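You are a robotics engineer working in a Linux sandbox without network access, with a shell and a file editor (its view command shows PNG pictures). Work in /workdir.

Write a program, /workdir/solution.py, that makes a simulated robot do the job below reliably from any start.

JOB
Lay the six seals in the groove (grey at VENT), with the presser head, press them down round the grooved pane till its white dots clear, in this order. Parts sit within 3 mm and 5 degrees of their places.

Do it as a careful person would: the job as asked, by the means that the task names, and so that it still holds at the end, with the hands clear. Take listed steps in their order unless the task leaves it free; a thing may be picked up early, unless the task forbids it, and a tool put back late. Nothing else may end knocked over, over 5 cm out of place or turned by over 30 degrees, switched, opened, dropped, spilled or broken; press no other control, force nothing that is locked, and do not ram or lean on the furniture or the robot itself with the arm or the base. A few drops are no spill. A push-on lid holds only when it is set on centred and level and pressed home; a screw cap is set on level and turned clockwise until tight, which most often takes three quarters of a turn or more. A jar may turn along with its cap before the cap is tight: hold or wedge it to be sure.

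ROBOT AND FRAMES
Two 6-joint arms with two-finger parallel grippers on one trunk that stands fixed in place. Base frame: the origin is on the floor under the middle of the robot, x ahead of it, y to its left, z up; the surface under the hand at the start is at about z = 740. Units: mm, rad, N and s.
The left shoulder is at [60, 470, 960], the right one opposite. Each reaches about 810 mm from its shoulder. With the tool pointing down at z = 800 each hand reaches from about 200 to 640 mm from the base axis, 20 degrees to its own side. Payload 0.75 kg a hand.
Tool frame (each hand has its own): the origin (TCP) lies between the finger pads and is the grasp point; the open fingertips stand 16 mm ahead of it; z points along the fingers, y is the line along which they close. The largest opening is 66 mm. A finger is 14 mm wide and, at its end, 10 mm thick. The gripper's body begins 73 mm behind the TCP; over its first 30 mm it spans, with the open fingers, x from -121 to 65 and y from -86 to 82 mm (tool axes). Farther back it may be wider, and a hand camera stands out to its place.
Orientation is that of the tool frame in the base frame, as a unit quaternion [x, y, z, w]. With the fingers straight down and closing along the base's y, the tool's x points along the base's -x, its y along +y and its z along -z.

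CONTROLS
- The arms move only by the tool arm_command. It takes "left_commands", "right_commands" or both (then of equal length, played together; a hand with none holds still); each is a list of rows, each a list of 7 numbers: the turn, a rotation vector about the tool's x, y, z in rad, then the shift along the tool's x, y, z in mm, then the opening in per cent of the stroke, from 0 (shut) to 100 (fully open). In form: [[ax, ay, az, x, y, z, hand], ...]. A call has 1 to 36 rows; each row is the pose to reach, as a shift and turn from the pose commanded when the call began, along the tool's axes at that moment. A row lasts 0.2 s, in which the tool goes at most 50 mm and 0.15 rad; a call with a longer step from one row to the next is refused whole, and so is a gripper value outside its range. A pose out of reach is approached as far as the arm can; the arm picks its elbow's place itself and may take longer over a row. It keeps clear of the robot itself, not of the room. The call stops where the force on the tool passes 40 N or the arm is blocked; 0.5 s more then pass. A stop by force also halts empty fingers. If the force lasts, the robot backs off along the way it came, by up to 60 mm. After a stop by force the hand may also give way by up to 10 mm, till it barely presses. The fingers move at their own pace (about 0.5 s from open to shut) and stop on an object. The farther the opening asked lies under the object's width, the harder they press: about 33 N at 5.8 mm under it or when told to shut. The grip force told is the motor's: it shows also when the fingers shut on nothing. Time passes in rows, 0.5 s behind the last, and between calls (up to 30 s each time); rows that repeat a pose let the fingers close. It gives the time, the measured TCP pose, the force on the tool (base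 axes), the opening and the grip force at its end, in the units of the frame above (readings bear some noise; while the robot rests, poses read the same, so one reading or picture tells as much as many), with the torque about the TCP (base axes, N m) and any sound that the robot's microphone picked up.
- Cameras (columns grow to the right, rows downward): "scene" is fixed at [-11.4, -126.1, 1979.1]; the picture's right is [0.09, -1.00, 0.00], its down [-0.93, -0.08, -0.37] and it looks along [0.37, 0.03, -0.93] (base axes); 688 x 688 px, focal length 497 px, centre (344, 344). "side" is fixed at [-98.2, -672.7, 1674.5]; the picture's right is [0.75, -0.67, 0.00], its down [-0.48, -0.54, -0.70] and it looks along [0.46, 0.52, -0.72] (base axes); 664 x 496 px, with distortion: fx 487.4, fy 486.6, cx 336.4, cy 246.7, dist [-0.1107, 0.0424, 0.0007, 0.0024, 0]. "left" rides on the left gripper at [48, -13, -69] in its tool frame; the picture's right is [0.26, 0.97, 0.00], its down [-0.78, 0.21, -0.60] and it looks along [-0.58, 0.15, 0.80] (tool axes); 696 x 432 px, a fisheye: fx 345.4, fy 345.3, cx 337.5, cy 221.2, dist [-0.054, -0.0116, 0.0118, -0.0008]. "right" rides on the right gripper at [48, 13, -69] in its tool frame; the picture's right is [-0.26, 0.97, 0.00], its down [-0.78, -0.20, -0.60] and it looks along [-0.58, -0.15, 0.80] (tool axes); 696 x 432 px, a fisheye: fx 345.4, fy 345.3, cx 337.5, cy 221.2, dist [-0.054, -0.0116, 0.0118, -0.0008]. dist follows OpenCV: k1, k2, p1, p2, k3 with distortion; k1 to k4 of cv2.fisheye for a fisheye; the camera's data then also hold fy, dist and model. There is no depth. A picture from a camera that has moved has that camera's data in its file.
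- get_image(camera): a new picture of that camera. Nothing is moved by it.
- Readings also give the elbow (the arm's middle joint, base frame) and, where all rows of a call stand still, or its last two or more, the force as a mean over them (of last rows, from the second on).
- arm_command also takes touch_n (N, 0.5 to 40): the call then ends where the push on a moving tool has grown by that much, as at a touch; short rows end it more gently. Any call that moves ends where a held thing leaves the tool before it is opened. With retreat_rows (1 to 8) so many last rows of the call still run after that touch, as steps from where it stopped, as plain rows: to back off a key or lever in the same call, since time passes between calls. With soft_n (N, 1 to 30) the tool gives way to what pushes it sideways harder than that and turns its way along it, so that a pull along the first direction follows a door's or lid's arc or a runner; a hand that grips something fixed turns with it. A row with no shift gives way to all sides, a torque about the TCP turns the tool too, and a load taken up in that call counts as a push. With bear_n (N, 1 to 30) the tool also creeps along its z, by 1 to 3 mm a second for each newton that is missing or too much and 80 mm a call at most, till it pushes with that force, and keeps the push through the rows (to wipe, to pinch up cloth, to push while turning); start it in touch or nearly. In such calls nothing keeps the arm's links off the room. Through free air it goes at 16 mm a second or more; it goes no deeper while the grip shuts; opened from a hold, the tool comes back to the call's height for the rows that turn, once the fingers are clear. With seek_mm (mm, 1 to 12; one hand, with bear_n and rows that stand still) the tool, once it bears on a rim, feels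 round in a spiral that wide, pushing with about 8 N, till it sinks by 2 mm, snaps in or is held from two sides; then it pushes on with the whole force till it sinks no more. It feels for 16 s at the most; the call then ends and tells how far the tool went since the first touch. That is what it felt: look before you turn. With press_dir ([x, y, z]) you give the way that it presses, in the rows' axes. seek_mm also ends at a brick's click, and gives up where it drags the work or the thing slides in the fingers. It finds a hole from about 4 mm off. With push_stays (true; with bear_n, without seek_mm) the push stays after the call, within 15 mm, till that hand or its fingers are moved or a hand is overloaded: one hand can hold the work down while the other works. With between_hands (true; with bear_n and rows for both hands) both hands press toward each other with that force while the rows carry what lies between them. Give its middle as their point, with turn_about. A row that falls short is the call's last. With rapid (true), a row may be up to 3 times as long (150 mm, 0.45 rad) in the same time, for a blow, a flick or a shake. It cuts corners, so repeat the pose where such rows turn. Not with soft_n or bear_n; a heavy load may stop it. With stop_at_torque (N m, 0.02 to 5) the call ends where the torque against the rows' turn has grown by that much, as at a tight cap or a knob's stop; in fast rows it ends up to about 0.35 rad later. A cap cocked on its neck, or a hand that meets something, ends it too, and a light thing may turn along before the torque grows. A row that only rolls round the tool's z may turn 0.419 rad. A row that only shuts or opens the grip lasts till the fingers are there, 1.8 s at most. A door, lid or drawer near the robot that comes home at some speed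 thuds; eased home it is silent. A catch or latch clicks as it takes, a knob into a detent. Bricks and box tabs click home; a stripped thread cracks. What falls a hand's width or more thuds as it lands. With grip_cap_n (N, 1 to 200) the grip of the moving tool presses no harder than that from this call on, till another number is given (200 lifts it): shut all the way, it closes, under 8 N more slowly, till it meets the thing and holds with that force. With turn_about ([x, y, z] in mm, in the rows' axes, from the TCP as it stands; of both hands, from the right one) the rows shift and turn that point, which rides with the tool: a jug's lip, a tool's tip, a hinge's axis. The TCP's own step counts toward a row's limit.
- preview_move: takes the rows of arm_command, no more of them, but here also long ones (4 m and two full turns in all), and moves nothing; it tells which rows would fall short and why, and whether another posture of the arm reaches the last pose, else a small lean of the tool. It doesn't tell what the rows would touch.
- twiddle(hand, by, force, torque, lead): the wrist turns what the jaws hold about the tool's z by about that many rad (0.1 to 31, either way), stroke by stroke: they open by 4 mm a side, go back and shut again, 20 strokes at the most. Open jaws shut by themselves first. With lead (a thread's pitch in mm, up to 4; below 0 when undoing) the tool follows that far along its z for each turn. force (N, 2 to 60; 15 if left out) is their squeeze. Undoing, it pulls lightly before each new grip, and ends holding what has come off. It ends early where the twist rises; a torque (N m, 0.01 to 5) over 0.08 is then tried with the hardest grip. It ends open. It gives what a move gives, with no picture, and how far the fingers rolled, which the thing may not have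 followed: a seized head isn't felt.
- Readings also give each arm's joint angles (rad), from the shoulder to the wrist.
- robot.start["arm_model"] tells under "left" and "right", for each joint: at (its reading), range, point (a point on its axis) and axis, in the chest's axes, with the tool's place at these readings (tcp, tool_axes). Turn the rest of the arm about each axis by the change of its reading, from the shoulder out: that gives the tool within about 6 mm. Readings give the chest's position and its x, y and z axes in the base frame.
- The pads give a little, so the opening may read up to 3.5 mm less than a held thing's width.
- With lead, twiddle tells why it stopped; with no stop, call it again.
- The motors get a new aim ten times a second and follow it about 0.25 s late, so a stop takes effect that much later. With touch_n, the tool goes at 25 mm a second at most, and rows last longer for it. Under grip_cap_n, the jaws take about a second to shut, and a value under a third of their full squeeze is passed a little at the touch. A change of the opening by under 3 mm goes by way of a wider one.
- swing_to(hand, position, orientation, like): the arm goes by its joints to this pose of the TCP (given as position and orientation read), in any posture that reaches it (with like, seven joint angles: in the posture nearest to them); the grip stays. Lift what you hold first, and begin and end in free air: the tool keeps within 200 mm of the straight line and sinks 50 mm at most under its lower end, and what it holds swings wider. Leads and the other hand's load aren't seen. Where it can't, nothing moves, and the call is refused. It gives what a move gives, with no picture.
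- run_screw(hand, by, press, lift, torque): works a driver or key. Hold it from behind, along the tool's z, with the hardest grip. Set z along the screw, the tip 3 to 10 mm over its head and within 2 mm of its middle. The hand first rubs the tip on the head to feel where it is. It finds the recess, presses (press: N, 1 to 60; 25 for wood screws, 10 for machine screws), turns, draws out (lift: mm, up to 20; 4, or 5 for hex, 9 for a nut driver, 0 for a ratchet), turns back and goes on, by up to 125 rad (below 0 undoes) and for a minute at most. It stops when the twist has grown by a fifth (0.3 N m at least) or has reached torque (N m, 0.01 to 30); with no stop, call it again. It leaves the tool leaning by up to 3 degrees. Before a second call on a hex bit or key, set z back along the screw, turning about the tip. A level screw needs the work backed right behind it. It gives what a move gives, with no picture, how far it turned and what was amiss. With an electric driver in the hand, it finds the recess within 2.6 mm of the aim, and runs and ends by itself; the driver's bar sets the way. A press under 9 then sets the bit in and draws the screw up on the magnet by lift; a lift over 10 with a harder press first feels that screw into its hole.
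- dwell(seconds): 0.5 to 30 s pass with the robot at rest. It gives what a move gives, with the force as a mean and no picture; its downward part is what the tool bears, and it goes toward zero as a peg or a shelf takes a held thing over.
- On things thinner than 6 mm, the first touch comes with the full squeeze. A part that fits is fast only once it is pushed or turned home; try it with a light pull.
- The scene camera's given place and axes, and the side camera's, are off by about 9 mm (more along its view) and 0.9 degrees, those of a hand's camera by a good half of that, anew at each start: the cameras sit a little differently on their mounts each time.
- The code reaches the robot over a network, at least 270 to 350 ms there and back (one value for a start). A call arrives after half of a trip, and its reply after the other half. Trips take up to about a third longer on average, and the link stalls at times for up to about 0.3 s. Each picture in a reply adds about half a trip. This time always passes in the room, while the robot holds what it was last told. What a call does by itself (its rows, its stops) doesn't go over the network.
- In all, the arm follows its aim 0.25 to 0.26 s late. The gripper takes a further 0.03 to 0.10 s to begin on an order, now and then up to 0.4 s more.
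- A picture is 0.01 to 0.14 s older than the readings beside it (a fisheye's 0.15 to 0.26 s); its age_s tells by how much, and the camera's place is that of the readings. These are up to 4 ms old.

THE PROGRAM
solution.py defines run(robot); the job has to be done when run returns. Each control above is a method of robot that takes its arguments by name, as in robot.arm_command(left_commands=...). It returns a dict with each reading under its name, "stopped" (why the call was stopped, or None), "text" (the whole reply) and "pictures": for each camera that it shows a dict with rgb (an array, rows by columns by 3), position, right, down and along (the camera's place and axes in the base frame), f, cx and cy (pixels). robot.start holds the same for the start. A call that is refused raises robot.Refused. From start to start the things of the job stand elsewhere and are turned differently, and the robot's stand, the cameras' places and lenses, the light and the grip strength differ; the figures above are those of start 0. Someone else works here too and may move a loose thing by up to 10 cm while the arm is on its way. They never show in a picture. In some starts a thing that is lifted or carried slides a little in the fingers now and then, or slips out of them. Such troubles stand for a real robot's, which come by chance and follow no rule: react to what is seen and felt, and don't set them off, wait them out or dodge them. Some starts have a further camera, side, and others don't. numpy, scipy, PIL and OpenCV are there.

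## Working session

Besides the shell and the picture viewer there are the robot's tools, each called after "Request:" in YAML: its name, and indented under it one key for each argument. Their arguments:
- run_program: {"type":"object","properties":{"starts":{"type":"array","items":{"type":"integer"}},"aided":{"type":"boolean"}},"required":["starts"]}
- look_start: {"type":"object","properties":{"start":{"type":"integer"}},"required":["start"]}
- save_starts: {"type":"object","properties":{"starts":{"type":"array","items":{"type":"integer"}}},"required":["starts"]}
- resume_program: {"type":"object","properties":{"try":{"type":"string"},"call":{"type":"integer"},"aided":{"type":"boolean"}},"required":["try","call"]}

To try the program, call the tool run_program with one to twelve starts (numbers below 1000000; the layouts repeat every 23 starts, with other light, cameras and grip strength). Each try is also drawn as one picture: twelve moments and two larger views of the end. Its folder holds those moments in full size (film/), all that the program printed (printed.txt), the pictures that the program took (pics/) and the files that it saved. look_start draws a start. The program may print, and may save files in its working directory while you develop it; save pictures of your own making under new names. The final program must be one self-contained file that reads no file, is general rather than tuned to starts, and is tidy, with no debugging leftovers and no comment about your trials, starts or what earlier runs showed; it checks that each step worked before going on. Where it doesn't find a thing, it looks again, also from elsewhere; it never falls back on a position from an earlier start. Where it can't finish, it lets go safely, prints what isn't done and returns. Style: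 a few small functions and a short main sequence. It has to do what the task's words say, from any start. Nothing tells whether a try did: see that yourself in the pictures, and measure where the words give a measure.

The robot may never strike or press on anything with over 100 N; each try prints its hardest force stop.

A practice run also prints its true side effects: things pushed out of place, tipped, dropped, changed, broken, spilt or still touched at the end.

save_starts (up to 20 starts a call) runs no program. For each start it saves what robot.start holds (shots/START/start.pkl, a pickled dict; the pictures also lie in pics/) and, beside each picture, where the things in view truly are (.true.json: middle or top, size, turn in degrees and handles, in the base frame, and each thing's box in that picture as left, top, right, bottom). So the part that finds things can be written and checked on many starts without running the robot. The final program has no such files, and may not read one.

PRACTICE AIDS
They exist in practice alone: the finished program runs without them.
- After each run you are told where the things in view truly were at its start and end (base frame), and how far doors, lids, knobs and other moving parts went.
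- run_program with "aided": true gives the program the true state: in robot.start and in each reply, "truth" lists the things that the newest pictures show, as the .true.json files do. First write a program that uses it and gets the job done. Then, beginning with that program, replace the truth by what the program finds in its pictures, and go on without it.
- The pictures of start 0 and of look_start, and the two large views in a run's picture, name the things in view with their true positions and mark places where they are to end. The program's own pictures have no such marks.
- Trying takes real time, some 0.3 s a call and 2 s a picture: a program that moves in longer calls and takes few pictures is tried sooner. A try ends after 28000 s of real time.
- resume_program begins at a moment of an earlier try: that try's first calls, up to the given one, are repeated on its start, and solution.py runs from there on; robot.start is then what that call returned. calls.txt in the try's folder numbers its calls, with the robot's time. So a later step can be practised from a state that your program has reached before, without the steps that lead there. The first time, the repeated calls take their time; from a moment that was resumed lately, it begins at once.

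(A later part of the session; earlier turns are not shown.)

View /workdir/v/a.png

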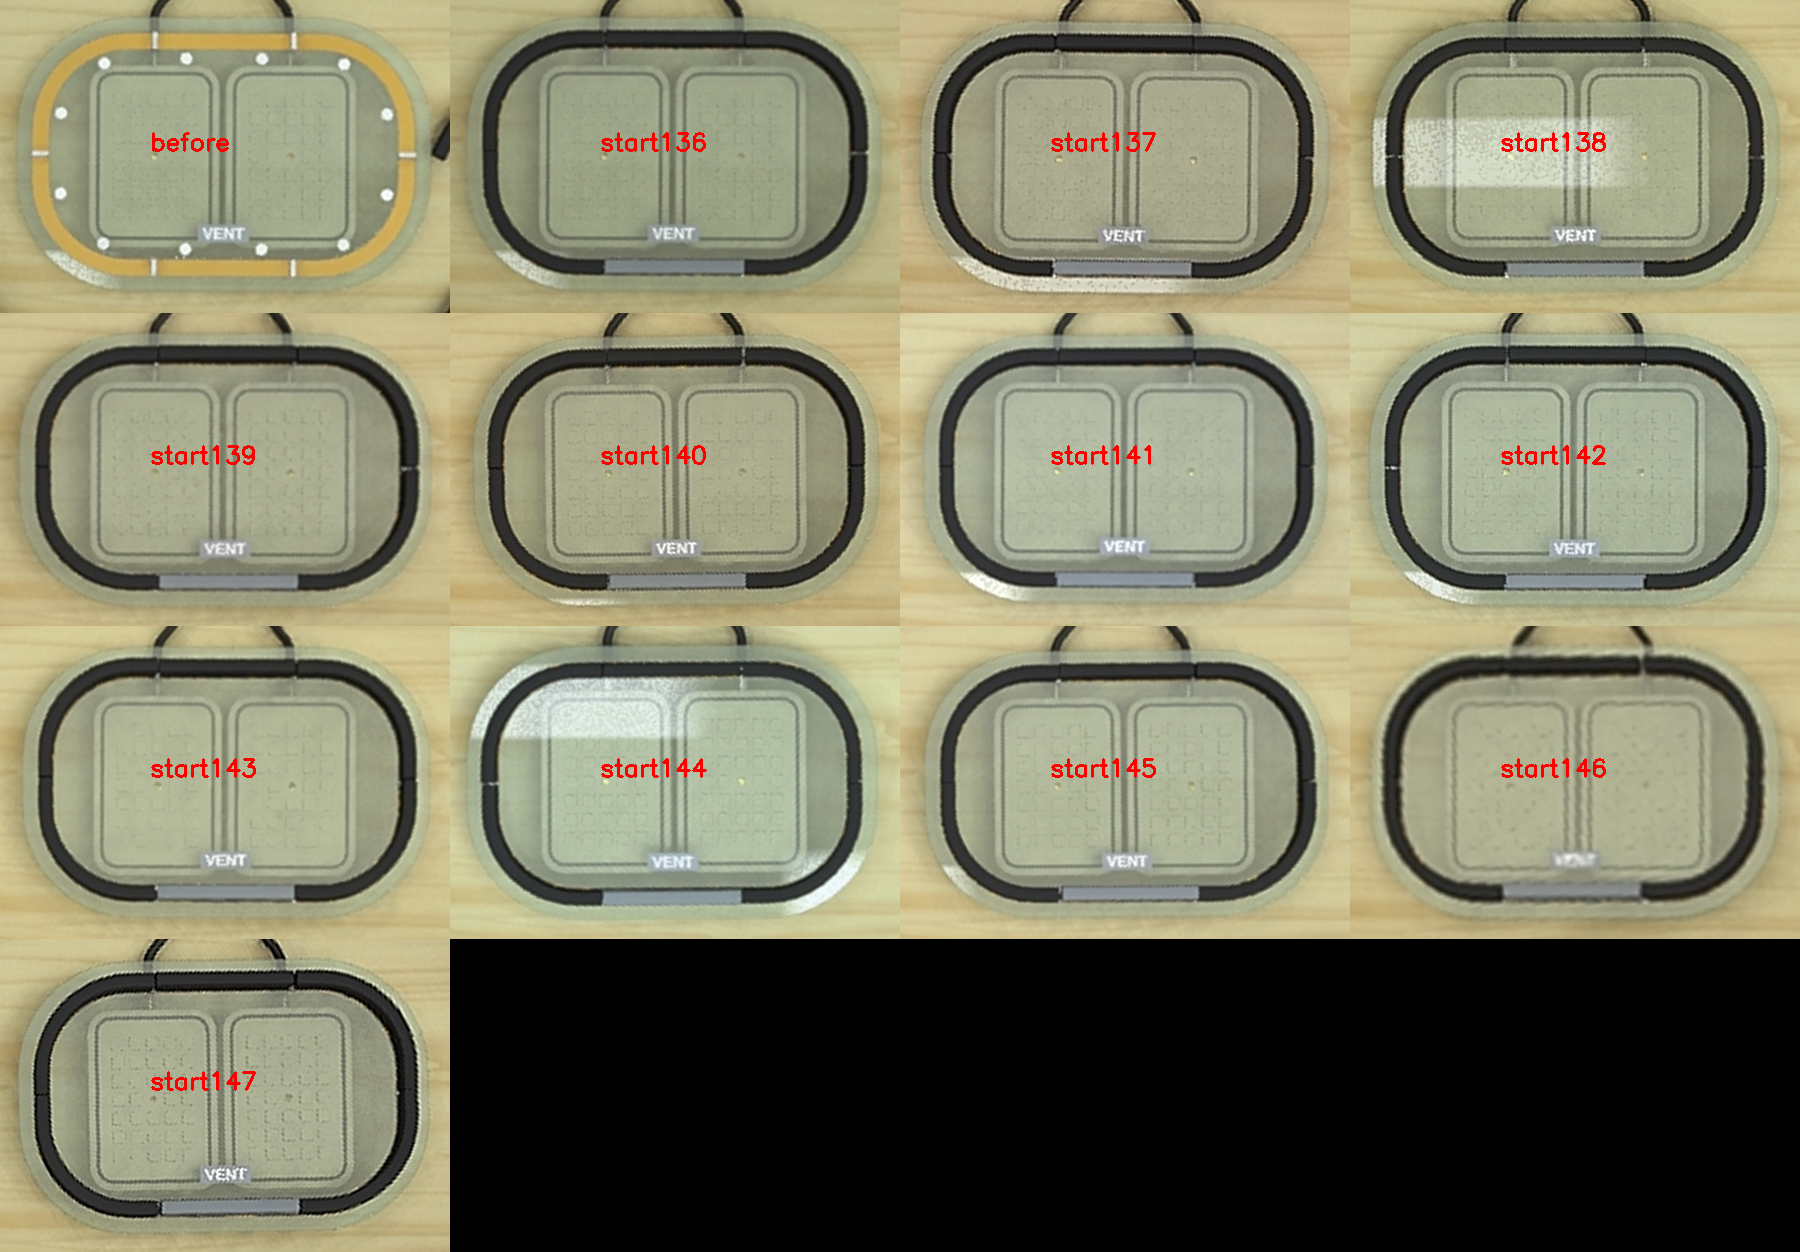

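```bash
cd /workdir && cmp solution.py final_v3.py && python3 -m pyflakes solution.py 2>&1 | head -5; grep -n -i -E "start [0-9]|trial|debug|TODO|earlier|pickle|open\(" solution.py; grep -n "#" solution.py | grep -v -- "-----" | cut -c1-150; sed -n '/^def alike/,/^def holds_on_side/p' solution.py
```

```text
python3.13: No module named pyflakes
20:GROOVE_HALF = np.array([90.0, 145.0])   # of the groove's middle line
22:PANE_RIM = 19.0                         # from that line to the pane's edge
25:LYING = ("corner", "straight")          # the shapes of seals that lie flat
26:ON_EDGE = {"rocker": (1, 0.0), "arch": (-1, 32.2)}      # a corner that fell so: how it bends, its middle's height
28:PLATFORM_FRONT, PLATFORM_TOP = 178.0, 838.0     # of the robot's own body, with the room it keeps round it
29:FINGERTIP = 16.0                        # ahead of the TCP
31:CARRY = 68.0                            # things are carried this high above the table
32:PRESS_FORCE = 12.0                      # N
35:                + [[[x, 30, 0], [x, -30, 0]] for x in (75.5, -75.5)])    # two by each seal, in the pane's frame
198:# An outline is: points, tangents, outward directions, and a colour mix that is higher inside.
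204:SIDE_PROFILE = np.array([[6, 0], [SEAL_HEIGHT / 2, 1.6], [SEAL_HEIGHT / 2, 10.4], [6, 12]])     # of a seal on its side
205:# A finger on the tool's +y side, from its pad: three edges of its silhouette, and its hull.
367:    FRICTION = np.array([2.5, 20.5, 5.5, 2.5, 3.5, 3.5]) / 1000     # a moving joint trails its aim by this
368:    GIVE = np.array([4.5, 4.5, 4.5, 20, 20, 20]) / 1e6              # and yields by this to each N mm
380:        self.mount = self.told_mount          # of the camera, from the fingers
381:        self.errors = np.zeros(12)            # of the six joints' zeros and of the hand's seat
382:        self.sag = np.array([0, -0.01, 0, 0, 0, 0])    # how far the aim must lie off to bear the arm's weight
384:        self.load = self.held = None          # the thing between the fingers, and its pose in the hand
385:        self.failed = []                      # poses at which something did not work
790:        self.things, self.phantoms = [], []       # loose things; things that were seen and proved not to be there
791:        self.laid = {}                            # the seals in the groove, by their slots
792:        self.pressed, self.done = set(), set()    # the dots that were pressed; the slots whose dots have cleared
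793:        self.home = None                          # where the presser stood
978:    grip: np.ndarray        # the hand in the thing's frame
979:    gap: float              # the opening with which the fingers go round it
1434:# A turn is the seal's new frame in its old one, and how far from its middle the second hand grips it.
1529:    # Dark things behind a seal can only make it look taller, so the low values count.
def alike(view, thing, z):
    """The shift along the line of sight that brings a thing's centre to a level."""
    ray = view.camera[:3, 3] - centre(thing)
    return pose(ray * (z - centre(thing)[2]) / ray[2])


def fit_askew(view, thing, spin):
    """Fits a thing that may rest on the pane, on the pane's edge or on a seal. The table's level wins a near tie."""
    middle = pose(apply(inv(thing.pose), centre(thing)))
    starts = [alike(view, thing, TABLE + z) @ thing.pose @ middle @ pose(turn=turn) @ inv(middle)
              for z in (8, 22, 36) for turn in (np.zeros(3), *0.25 * circle(6))]
    askew = fit_loose(view, thing, starts, [8, 8, 8, 0.15, 0.15, spin], (9, 7, 5, 3, 2, 1.5))
    lowered = alike(view, Thing(thing.kind, askew[0]), TABLE + middle[2, 3]) @ askew[0]
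    start = flat(*lowered[:2, 3], TABLE, yaw_of(lowered))
    level = fit_loose(view, thing, [start], [6, 6, 1.5, 0.01, 0.01, spin], (4, 3, 2, 1.5))
    return level if level[2] > 0.9 * askew[2] or askew[0][2, 2] < np.cos(35 * DEG) else askew


def measure(bench, view, thing, wide):
    """Fits a loose thing's pose near where it is thought to be. Tells whether it is there."""
    bare, spin = view.hidden.copy(), 1e-4 if thing.kind == "presser" else 0.1
    if on_table(thing):
        view.hide(PANE_SLAB, bench.pane)
    doubt = [6, 6, 1.5, 0.01, 0.01, spin] if on_table(thing) else [6, 6, 2.5, 0.02, 0.05, spin]
    starts = [thing.pose @ lengthwise(thing.kind, s) for s in ((0, -5, 5) if wide else (0,))]
    if wide and thing.kind == "presser":
        sight_line = unit((thing.pose - view.camera)[:3, 3] * [1, 1, 0])
        starts += [pose(far * sight_line) @ thing.pose for far in (-24, -12, 12, 24, 36)]
    reaches = (7, 5, 3, 2, 1.5) if wide else (4, 3, 2, 1)
    found, share, count = fit_loose(view, thing, starts, doubt, reaches)
    if wide and share < 0.85:
        starts += [thing.pose @ lengthwise(thing.kind, s) for s in (-14, 14, -26, 26)]
        found, share, count = fit_loose(view, thing, starts, doubt, reaches)
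    if wide and thing.kind not in ON_EDGE and (share < 0.7 or beyond_pane(bench.pane, centre(thing)) < 50):
        view.hidden = bare
        other = fit_askew(view, thing, spin)
        if other[1] > 0.75 and other[2] > 1.25 * count:
            found, share, count = other
    if share < (0.65 if thing.kind in ON_EDGE else 0.5) or count < 18:
        return False
    thing.pose = found
    if not on_table(thing) and beyond_pane(bench.pane, centre(thing)) < -10:
        thing.pose = raised(found, max(0, PANE_TOP - GROOVE_DEPTH + 1 - centre(thing)[2]))
    return True


def find_as(bench, view, thing, kind):
    """Searches a picture for that kind of thing near where a thing was. Gives it, measured, or None."""
    near = np.linalg.norm(GRID - thing.pose[:2, 3], axis=2) < 190
    seen = [other for other in bench.spot(view, near, (kind,) if kind in ON_EDGE else LYING)
            if other.kind == kind and apart(other, thing) < 40]
    found = min(seen, key=lambda other: apart(other, thing), default=Thing(kind, thing.pose))
    return found if measure(bench, view, found, True) else None


def inspect(bench, plan, thing):
    """Looks at a thing from above its grip, and finds it anew. From afar, a corner on its edge can look flat."""
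    arm, hand = plan.arm, thing.pose @ plan.grip
    heights, body = bench.heights(), hand_points(STROKE)
    stands = [raised(hand @ pose((x, 0, -back)), up) for x, back, up in
              ((30, 100, 0), (0, 70, 40), (30, 70, 20), (10, 100, 0), (30, 30, 60), (0, 20, 60), (0, 0, CARRY))]
    stands.sort(key=lambda T: max(arm.strain(T), 0.5) + 9 * (clearance(heights, apply(T, body)) < 20))
    arm.opening = STROKE
    for stand in [T for T in stands if arm.strain(T) < np.inf][:2]:
        bench.travel(arm, stand)
        view = arm.look()
        if found := find_as(bench, view, thing, thing.kind):
            thing.pose = found.pose
            return
        for kind in ("corner", *ON_EDGE) if part_of(thing) == "corner" else ():
            if kind != thing.kind and (found := find_as(bench, view, thing, kind)):
                thing.kind, thing.pose = kind, found.pose
                raise Trouble("a corner lies otherwise than it seemed to")
    bench.phantoms.append(thing)
    raise Trouble(f"the {thing.kind} is not where it was")


def holds_on_side(arm):
```

Request:
run_program:
  starts: [148,149,150,151,152,153,154,155,156,157,158,159]

```text
start 148: the program ran to its end; ended at 832 s after 411 calls; force stops 0; side effects: none; picture: runs/062_start148/film.png
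truly, at the start (base frame, mm): corner seal middle [555.0, 6.0, 748.0], turned -70.0 degrees; corner seal middle [607.0, 440.0, 748.0], turned 113.0 degrees; corner seal middle [415.0, 381.0, 748.0], turned -13.0 degrees; corner seal middle [411.0, -40.0, 748.0], turned 168.0 degrees; straight seal middle [364.0, -124.0, 748.0], turned -8.0 degrees; vent seal middle [359.0, 541.0, 748.0], turned 30.0 degrees; presser head middle [655.0, -111.0, 769.0], turned 142.0 degrees; grooved pane middle [449.0, 189.0, 766.0], turned -90.0 degrees
truly, at the end (base frame, mm): corner seal middle [391.0, 76.0, 774.0], turned 135.0 degrees; corner seal middle [506.0, 303.0, 774.0], turned -45.0 degrees; corner seal middle [391.0, 303.0, 774.0], turned 45.0 degrees; corner seal middle [507.0, 77.0, 774.0], turned -135.0 degrees; straight seal middle [539.0, 189.0, 774.0], turned -90.0 degrees; vent seal middle [359.0, 189.0, 774.0], turned -90.0 degrees; presser head middle [656.0, -110.0, 769.0], turned 141.0 degrees; grooved pane middle [449.0, 189.0, 766.0], turned -90.0 degrees
Trouble in seal_pane: the corner is not where it was

start 149: the program ran to its end; ended at 728 s after 368 calls; force stops 0; side effects: none; picture: runs/062_start149/film.png
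truly, at the start (base frame, mm): corner seal middle [427.0, 47.0, 748.0], turned -124.0 degrees; corner seal middle [516.0, 595.0, 748.0], turned 138.0 degrees; corner seal middle [327.0, 550.0, 748.0], turned 0.0 degrees; corner seal middle [342.0, 115.0, 748.0], turned -166.0 degrees; straight seal middle [303.0, -103.0, 748.0], turned 95.0 degrees; vent seal middle [420.0, 588.0, 748.0], turned 141.0 degrees; presser head middle [552.0, -87.0, 769.0], turned -143.0 degrees; grooved pane middle [378.0, 331.0, 766.0], turned -90.0 degrees; seal leaflet middle [722.0, 314.0, 873.0], turned -93.0 degrees
truly, at the end (base frame, mm): corner seal middle [320.0, 218.0, 774.0], turned 134.0 degrees; corner seal middle [320.0, 444.0, 774.0], turned 45.0 degrees; corner seal middle [436.0, 217.0, 774.0], turned -135.0 degrees; corner seal middle [436.0, 444.0, 774.0], turned -45.0 degrees; straight seal middle [468.0, 330.0, 774.0], turned 89.0 degrees; vent seal middle [288.0, 330.0, 774.0], turned -90.0 degrees; presser head middle [553.0, -86.0, 769.0], turned -145.0 degrees; grooved pane middle [378.0, 331.0, 766.0], turned -90.0 degrees

start 150: the program ran to its end; ended at 800 s after 397 calls; force stops 0; side effects: none; picture: runs/062_start150/film.png
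truly, at the start (base frame, mm): corner seal middle [512.0, -13.0, 748.0], turned 163.0 degrees; corner seal middle [566.0, 477.0, 748.0], turned 52.0 degrees; corner seal middle [368.0, 376.0, 748.0], turned 163.0 degrees; corner seal middle [330.0, 45.0, 748.0], turned -80.0 degrees; straight seal middle [386.0, -146.0, 748.0], turned 10.0 degrees; vent seal middle [337.0, 503.0, 748.0], turned -149.0 degrees; presser head middle [586.0, -131.0, 769.0], turned -56.0 degrees; grooved pane middle [449.0, 189.0, 766.0], turned -90.0 degrees; seal leaflet middle [797.0, 189.0, 873.0], turned -90.0 degrees
truly, at the end (base frame, mm): corner seal middle [391.0, 76.0, 774.0], turned 135.0 degrees; corner seal middle [507.0, 302.0, 774.0], turned -45.0 degrees; corner seal middle [390.0, 302.0, 774.0], turned 45.0 degrees; corner seal middle [507.0, 76.0, 774.0], turned -135.0 degrees; straight seal middle [539.0, 190.0, 774.0], turned 90.0 degrees; vent seal middle [359.0, 190.0, 774.0], turned 90.0 degrees; presser head middle [587.0, -130.0, 769.0], turned -56.0 degrees; grooved pane middle [449.0, 189.0, 766.0], turned -90.0 degrees

start 151: the program ran to its end; ended at 852 s after 407 calls; force stops 0; side effects: none; picture: runs/062_start151/film.png
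truly, at the start (base frame, mm): corner seal middle [418.0, 16.0, 748.0], turned 129.0 degrees; corner seal middle [452.0, 600.0, 748.0], turned 143.0 degrees; corner seal middle [395.0, 515.0, 748.0], turned -14.0 degrees; corner seal middle [252.0, 106.0, 748.0], turned -76.0 degrees; straight seal middle [309.0, -144.0, 748.0], turned -160.0 degrees; vent seal middle [265.0, 660.0, 748.0], turned -63.0 degrees; presser head middle [584.0, -47.0, 769.0], turned -169.0 degrees; grooved pane middle [378.0, 260.0, 766.0], turned -90.0 degrees; seal leaflet middle [727.0, 260.0, 873.0], turned -90.0 degrees
truly, at the end (base frame, mm): corner seal middle [437.0, 373.0, 774.0], turned -46.0 degrees; corner seal middle [436.0, 147.0, 774.0], turned -135.0 degrees; corner seal middle [320.0, 373.0, 774.0], turned 45.0 degrees; corner seal middle [320.0, 147.0, 774.0], turned 135.0 degrees; straight seal middle [468.0, 260.0, 774.0], turned -90.0 degrees; vent seal middle [288.0, 261.0, 774.0], turned 90.0 degrees; presser head middle [585.0, -46.0, 769.0], turned -172.0 degrees; grooved pane middle [378.0, 260.0, 766.0], turned -90.0 degrees
Trouble in seal_pane: the corner is not where it was

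start 152: the program ran to its end; ended at 800 s after 385 calls; force stops 0; side effects: none; picture: runs/062_start152/film.png
truly, at the start (base frame, mm): corner seal middle [526.0, 65.0, 748.0], turned -21.0 degrees; corner seal middle [499.0, 647.0, 748.0], turned 158.0 degrees; corner seal middle [444.0, 507.0, 748.0], turned -26.0 degrees; corner seal middle [354.0, 121.0, 748.0], turned 55.0 degrees; straight seal middle [368.0, -118.0, 748.0], turned 45.0 degrees; vent seal middle [367.0, 634.0, 748.0], turned 116.0 degrees; presser head middle [473.0, -44.0, 769.0], turned 119.0 degrees; grooved pane middle [449.0, 331.0, 766.0], turned -90.0 degrees
truly, at the end (base frame, mm): corner seal middle [390.0, 444.0, 774.0], turned 45.0 degrees; corner seal middle [507.0, 218.0, 774.0], turned -135.0 degrees; corner seal middle [391.0, 217.0, 774.0], turned 135.0 degrees; corner seal middle [507.0, 444.0, 774.0], turned -45.0 degrees; straight seal middle [539.0, 331.0, 774.0], turned 90.0 degrees; vent seal middle [359.0, 330.0, 774.0], turned -90.0 degrees; presser head middle [473.0, -44.0, 769.0], turned 117.0 degrees; grooved pane middle [449.0, 331.0, 766.0], turned -90.0 degrees

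start 153: the program ran to its end; ended at 853 s after 403 calls; force stops 0; side effects: none; picture: runs/062_start153/film.png
truly, at the start (base frame, mm): corner seal middle [472.0, 92.0, 748.0], turned 96.0 degrees; corner seal middle [472.0, 574.0, 748.0], turned 82.0 degrees; corner seal middle [253.0, 483.0, 748.0], turned -162.0 degrees; corner seal middle [289.0, 4.0, 748.0], turned -179.0 degrees; straight seal middle [331.0, -46.0, 748.0], turned -9.0 degrees; vent seal middle [243.0, 678.0, 748.0], turned -171.0 degrees; presser head middle [603.0, -82.0, 769.0], turned -17.0 degrees; grooved pane middle [343.0, 295.0, 766.0], turned -90.0 degrees; seal leaflet middle [691.0, 295.0, 873.0], turned -90.0 degrees
truly, at the end (base frame, mm): corner seal middle [401.0, 182.0, 774.0], turned -136.0 degrees; corner seal middle [401.0, 408.0, 774.0], turned -46.0 degrees; corner seal middle [285.0, 181.0, 774.0], turned 136.0 degrees; corner seal middle [284.0, 409.0, 774.0], turned 45.0 degrees; straight seal middle [433.0, 294.0, 774.0], turned -90.0 degrees; vent seal middle [253.0, 296.0, 774.0], turned 90.0 degrees; presser head middle [603.0, -81.0, 769.0], turned -10.0 degrees; grooved pane middle [343.0, 295.0, 766.0], turned -90.0 degrees
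Trouble in seal_pane: the presser has slid in the fingers

start 154: the program ran to its end; ended at 822 s after 386 calls; force stops 0; side effects: none; picture: runs/062_start154/film.png
truly, at the start (base frame, mm): corner seal middle [541.0, -10.0, 748.0], turned -171.0 degrees; corner seal middle [444.0, 419.0, 748.0], turned -173.0 degrees; corner seal middle [324.0, 481.0, 748.0], turned 53.0 degrees; corner seal middle [282.0, 80.0, 748.0], turned 98.0 degrees; straight seal middle [337.0, -56.0, 748.0], turned -10.0 degrees; vent seal middle [296.0, 654.0, 748.0], turned -142.0 degrees; presser head middle [570.0, -165.0, 769.0], turned 81.0 degrees; grooved pane middle [413.0, 225.0, 766.0], turned -90.0 degrees
truly, at the end (base frame, mm): corner seal middle [356.0, 111.0, 774.0], turned 136.0 degrees; corner seal middle [356.0, 337.0, 774.0], turned 45.0 degrees; corner seal middle [472.0, 338.0, 774.0], turned -45.0 degrees; corner seal middle [471.0, 111.0, 774.0], turned -135.0 degrees; straight seal middle [504.0, 225.0, 774.0], turned -90.0 degrees; vent seal middle [324.0, 225.0, 774.0], turned 90.0 degrees; presser head middle [570.0, -164.0, 769.0], turned 81.0 degrees; grooved pane middle [413.0, 225.0, 766.0], turned -90.0 degrees

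start 155: the program ran to its end; ended at 850 s after 412 calls; force stops 0; side effects: none; picture: runs/062_start155/film.png
truly, at the start (base frame, mm): corner seal middle [564.0, -28.0, 748.0], turned 156.0 degrees; corner seal middle [588.0, 453.0, 748.0], turned -45.0 degrees; corner seal middle [410.0, 399.0, 748.0], turned -111.0 degrees; corner seal middle [331.0, -7.0, 748.0], turned 131.0 degrees; straight seal middle [403.0, -138.0, 748.0], turned -22.0 degrees; vent seal middle [401.0, 594.0, 748.0], turned 61.0 degrees; presser head middle [655.0, -128.0, 769.0], turned 78.0 degrees; grooved pane middle [449.0, 189.0, 766.0], turned -90.0 degrees
truly, at the end (base frame, mm): corner seal middle [390.0, 77.0, 774.0], turned 135.0 degrees; corner seal middle [390.0, 302.0, 774.0], turned 45.0 degrees; corner seal middle [507.0, 302.0, 774.0], turned -45.0 degrees; corner seal middle [507.0, 76.0, 774.0], turned -135.0 degrees; straight seal middle [538.0, 189.0, 774.0], turned -90.0 degrees; vent seal middle [359.0, 189.0, 774.0], turned -90.0 degrees; presser head middle [657.0, -127.0, 769.0], turned 80.0 degrees; grooved pane middle [449.0, 189.0, 766.0], turned -90.0 degrees

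start 156: the program ran to its end; ended at 766 s after 366 calls; force stops 0; side effects: none; picture: runs/062_start156/film.png
truly, at the start (base frame, mm): corner seal middle [463.0, 51.0, 748.0], turned -7.0 degrees; corner seal middle [524.0, 537.0, 748.0], turned 131.0 degrees; corner seal middle [387.0, 481.0, 748.0], turned -113.0 degrees; corner seal middle [327.0, 23.0, 748.0], turned 125.0 degrees; straight seal middle [354.0, -138.0, 748.0], turned 117.0 degrees; vent seal middle [247.0, 610.0, 748.0], turned -114.0 degrees; presser head middle [626.0, -73.0, 769.0], turned -50.0 degrees; grooved pane middle [378.0, 260.0, 766.0], turned -90.0 degrees; seal leaflet middle [727.0, 260.0, 873.0], turned -90.0 degrees
truly, at the end (base frame, mm): corner seal middle [319.0, 148.0, 774.0], turned 135.0 degrees; corner seal middle [436.0, 147.0, 774.0], turned -135.0 degrees; corner seal middle [436.0, 374.0, 774.0], turned -45.0 degrees; corner seal middle [320.0, 373.0, 774.0], turned 45.0 degrees; straight seal middle [468.0, 260.0, 774.0], turned 90.0 degrees; vent seal middle [288.0, 260.0, 774.0], turned 90.0 degrees; presser head middle [626.0, -72.0, 769.0], turned -47.0 degrees; grooved pane middle [378.0, 260.0, 766.0], turned -90.0 degrees

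start 157: the program ran to its end; ended at 698 s after 352 calls; force stops 1, the hardest at 40 N; side effects: none; picture: runs/062_start157/film.png
truly, at the start (base frame, mm): corner seal middle [555.0, 16.0, 748.0], turned -8.0 degrees; corner seal middle [514.0, 450.0, 748.0], turned 76.0 degrees; corner seal middle [327.0, 412.0, 748.0], turned -124.0 degrees; corner seal middle [315.0, -11.0, 748.0], turned 57.0 degrees; straight seal middle [292.0, -143.0, 748.0], turned 141.0 degrees; vent seal middle [320.0, 532.0, 748.0], turned 81.0 degrees; presser head middle [430.0, -41.0, 769.0], turned -74.0 degrees; grooved pane middle [413.0, 225.0, 766.0], turned -90.0 degrees; seal leaflet middle [762.0, 225.0, 873.0], turned -90.0 degrees
truly, at the end (base frame, mm): corner seal middle [355.0, 112.0, 774.0], turned 135.0 degrees; corner seal middle [471.0, 111.0, 774.0], turned -135.0 degrees; corner seal middle [355.0, 337.0, 774.0], turned 45.0 degrees; corner seal middle [471.0, 338.0, 774.0], turned -45.0 degrees; straight seal middle [504.0, 225.0, 774.0], turned 90.0 degrees; vent seal middle [323.0, 226.0, 774.0], turned -90.0 degrees; presser head middle [431.0, -44.0, 769.0], turned -75.0 degrees; grooved pane middle [413.0, 225.0, 766.0], turned -90.0 degrees

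start 158: the program ran to its end; ended at 795 s after 377 calls; force stops 0; side effects: none; picture: runs/062_start158/film.png
truly, at the start (base frame, mm): corner seal middle [408.0, 77.0, 748.0], turned 148.0 degrees; corner seal middle [527.0, 635.0, 748.0], turned 110.0 degrees; corner seal middle [353.0, 534.0, 748.0], turned 174.0 degrees; corner seal middle [336.0, 7.0, 748.0], turned 144.0 degrees; straight seal middle [321.0, -79.0, 748.0], turned -22.0 degrees; vent seal middle [271.0, 632.0, 748.0], turned 16.0 degrees; presser head middle [457.0, -56.0, 769.0], turned -58.0 degrees; grooved pane middle [343.0, 295.0, 766.0], turned -90.0 degrees; seal leaflet middle [691.0, 295.0, 873.0], turned -90.0 degrees
truly, at the end (base frame, mm): corner seal middle [284.0, 408.0, 774.0], turned 45.0 degrees; corner seal middle [401.0, 408.0, 774.0], turned -45.0 degrees; corner seal middle [284.0, 183.0, 774.0], turned 135.0 degrees; corner seal middle [401.0, 182.0, 774.0], turned -135.0 degrees; straight seal middle [433.0, 295.0, 774.0], turned -90.0 degrees; vent seal middle [253.0, 295.0, 774.0], turned -90.0 degrees; presser head middle [458.0, -57.0, 769.0], turned -60.0 degrees; grooved pane middle [343.0, 295.0, 766.0], turned -90.0 degrees

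start 159: the program ran to its end; ended at 779 s after 385 calls; force stops 0; side effects: none; picture: runs/062_start159/film.png
truly, at the start (base frame, mm): corner seal middle [451.0, 66.0, 748.0], turned -72.0 degrees; corner seal middle [538.0, 515.0, 748.0], turned -23.0 degrees; corner seal middle [330.0, 504.0, 748.0], turned 17.0 degrees; corner seal middle [275.0, 151.0, 748.0], turned 105.0 degrees; straight seal middle [337.0, -12.0, 748.0], turned 34.0 degrees; vent seal middle [345.0, 648.0, 748.0], turned -123.0 degrees; presser head middle [594.0, -32.0, 769.0], turned -162.0 degrees; grooved pane middle [413.0, 295.0, 766.0], turned -90.0 degrees; seal leaflet middle [762.0, 295.0, 873.0], turned -90.0 degrees
truly, at the end (base frame, mm): corner seal middle [472.0, 408.0, 774.0], turned -45.0 degrees; corner seal middle [471.0, 182.0, 774.0], turned -135.0 degrees; corner seal middle [355.0, 408.0, 774.0], turned 45.0 degrees; corner seal middle [356.0, 182.0, 774.0], turned 135.0 degrees; straight seal middle [504.0, 296.0, 774.0], turned 90.0 degrees; vent seal middle [324.0, 295.0, 774.0], turned 90.0 degrees; presser head middle [596.0, -30.0, 769.0], turned -162.0 degrees; grooved pane middle [413.0, 295.0, 766.0], turned -90.0 degrees
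Trouble in seal_pane: the fingers missed the corner
```

```bash
cd /workdir && cmp solution.py final_v3.py && echo same && ls -d runs/062* && cat ends.py && python3 ends.py runs/062_*
```

```text
same
runs/062_start148
runs/062_start149
runs/062_start150
runs/062_start151
runs/062_start152
runs/062_start153
runs/062_start154
runs/062_start155
runs/062_start156
runs/062_start157
runs/062_start158
runs/062_start159
from lib import *
import re
ims=[]
for run in sys.argv[1:]:
    fs=sorted(glob.glob(run+'/pics/*scene.json'),key=lambda x:int(os.path.basename(x).split('_')[0]))
    row=[]
    for f in (fs[1],fs[-1]):
        p=json.load(open(f)); p['rgb']=cv2.imread(f[:-5]+'.png')[:,:,::-1].copy(); v=View(p)
        if not row: pane=spot_pane(v)[0]
        g=np.stack([*np.meshgrid(np.arange(-125,125,0.8)[::-1],np.arange(-180,180,0.8)[::-1],indexing='ij'),np.zeros((313,450))],-1)
        at=v.project(g,flat(*pane[:3,3],0)).astype(np.float32)
        row.append(cv2.remap(p['rgb'][:,:,::-1].copy(),at,None,cv2.INTER_CUBIC))
    im=row[1]; cv2.putText(im,run.split('_')[-1],(150,150),0,0.8,(0,0,255),2)
    if not ims: first=row[0]; cv2.putText(first,'before',(150,150),0,0.8,(0,0,255),2); ims.append(first)
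    ims.append(im)
mont(ims,'v/a.png',4)
```

View /workdir/v/a.png

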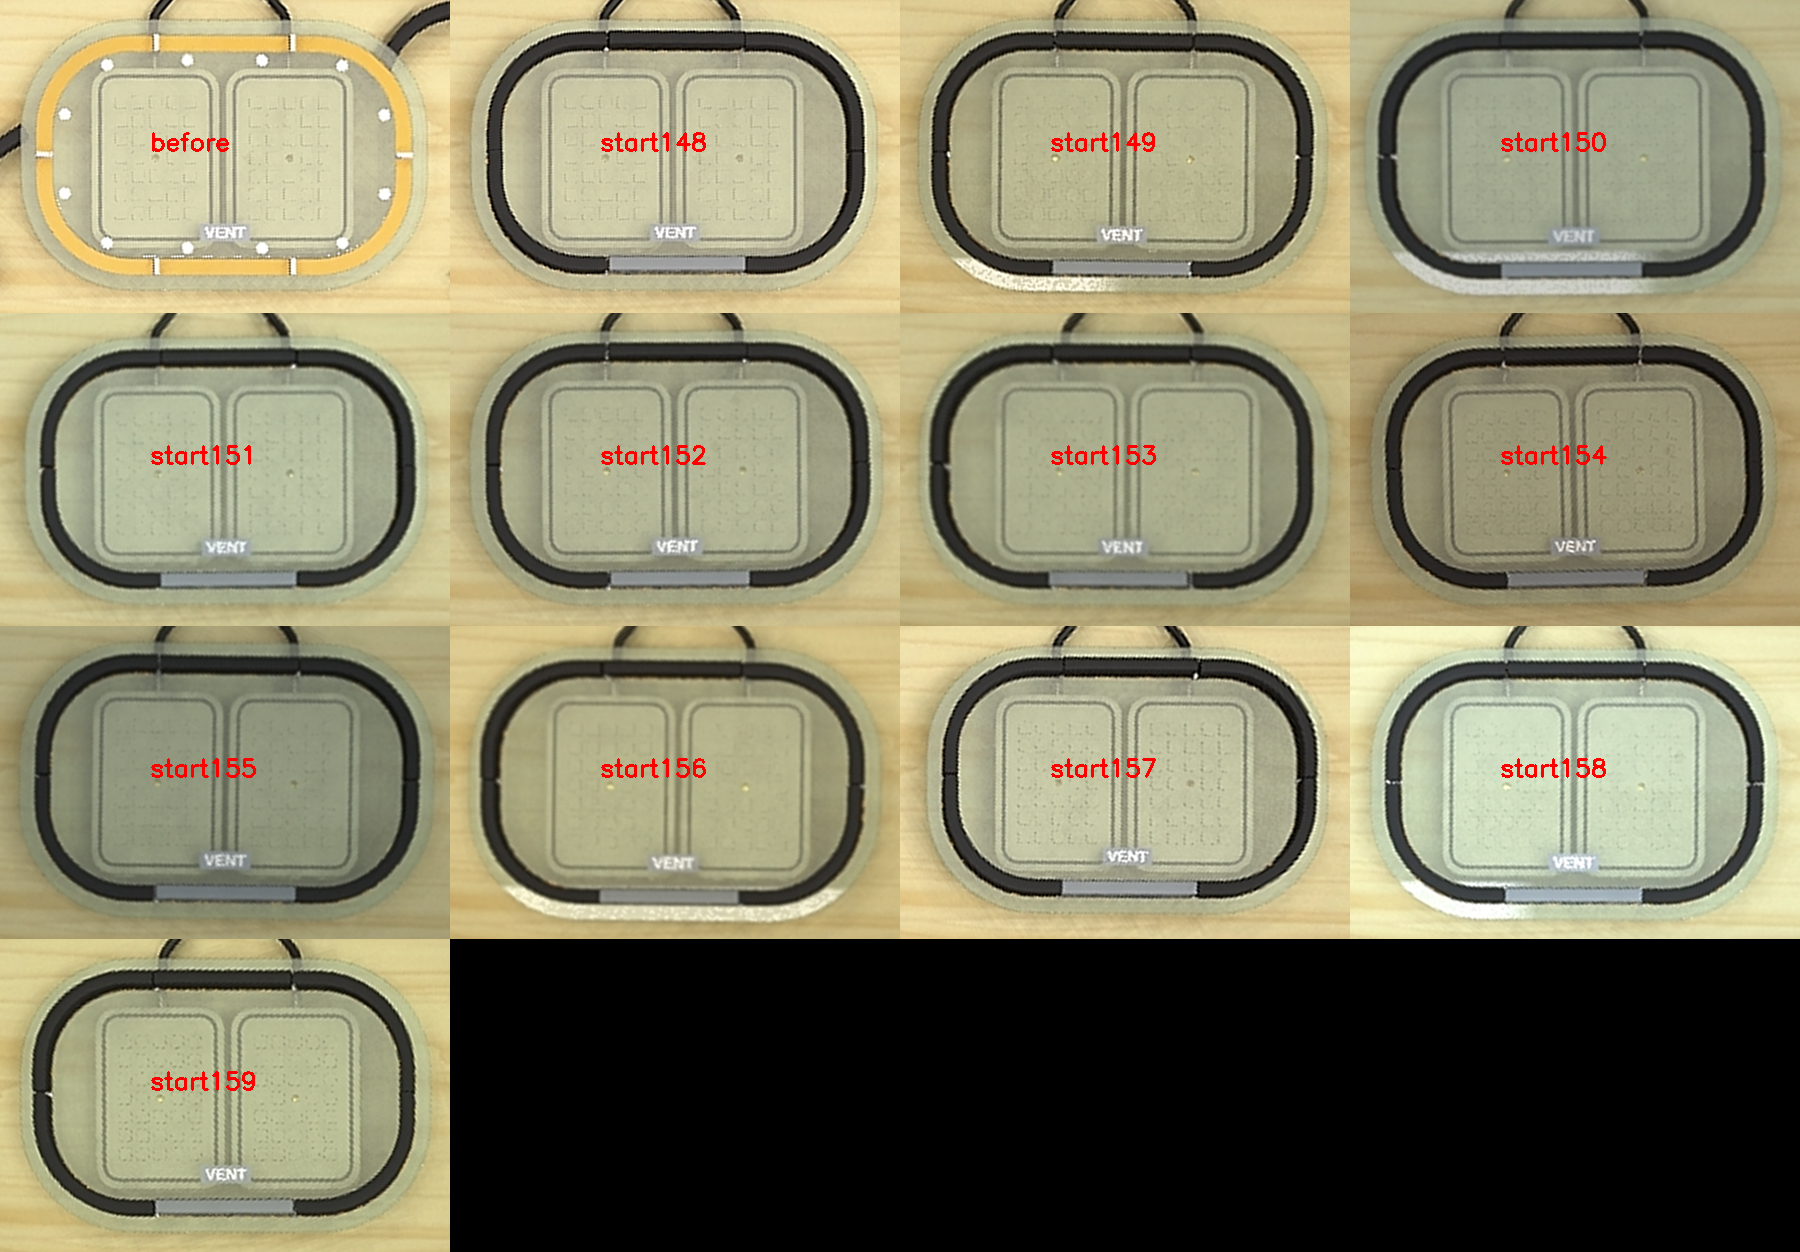

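```bash
cd /workdir && cat lastlooks.py && python3 lastlooks.py runs/062_start150; ls -la v | tail -5; for s in $(seq 148 159); do echo "== $s"; cat runs/062_start$s/printed.txt; done; ls runs/062_start157; grep -n -i -E "stop|force" runs/062_start157/calls.txt | head -20
```

```text
from lib import *
ims=[]
for run in sys.argv[1:]:
    fs=sorted(glob.glob(run+'/pics/*left.png'),key=lambda x:int(os.path.basename(x).split('_')[0]))
    for f in fs[-6:]:
        im=cv2.resize(cv2.imread(f),None,fx=0.8,fy=0.8,interpolation=cv2.INTER_AREA); cv2.putText(im,run.split('_')[-1]+' '+os.path.basename(f),(5,20),0,0.6,(0,0,255),2); ims.append(im)
mont(ims,'v/a.png',3)
-rw-r--r--  1 agent agent  3232922 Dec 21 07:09 m2.png
-rw-r--r--  1 agent agent  3434280 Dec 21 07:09 m3.png
-rw-r--r--  1 agent agent     1757 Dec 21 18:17 p15.txt
-rw-r--r--  1 agent agent     1761 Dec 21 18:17 p45.txt
-rw-r--r--  1 agent agent      727 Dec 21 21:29 s107.pkl
== 148
Trouble in seal_pane: the corner is not where it was
== 149
== 150
== 151
Trouble in seal_pane: the corner is not where it was
== 152
== 153
Trouble in seal_pane: the presser has slid in the fingers
== 154
== 155
== 156
== 157
== 158
== 159
Trouble in seal_pane: the fingers missed the corner
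calls.txt
film
film.png
pics
printed.txt
solution.py
```

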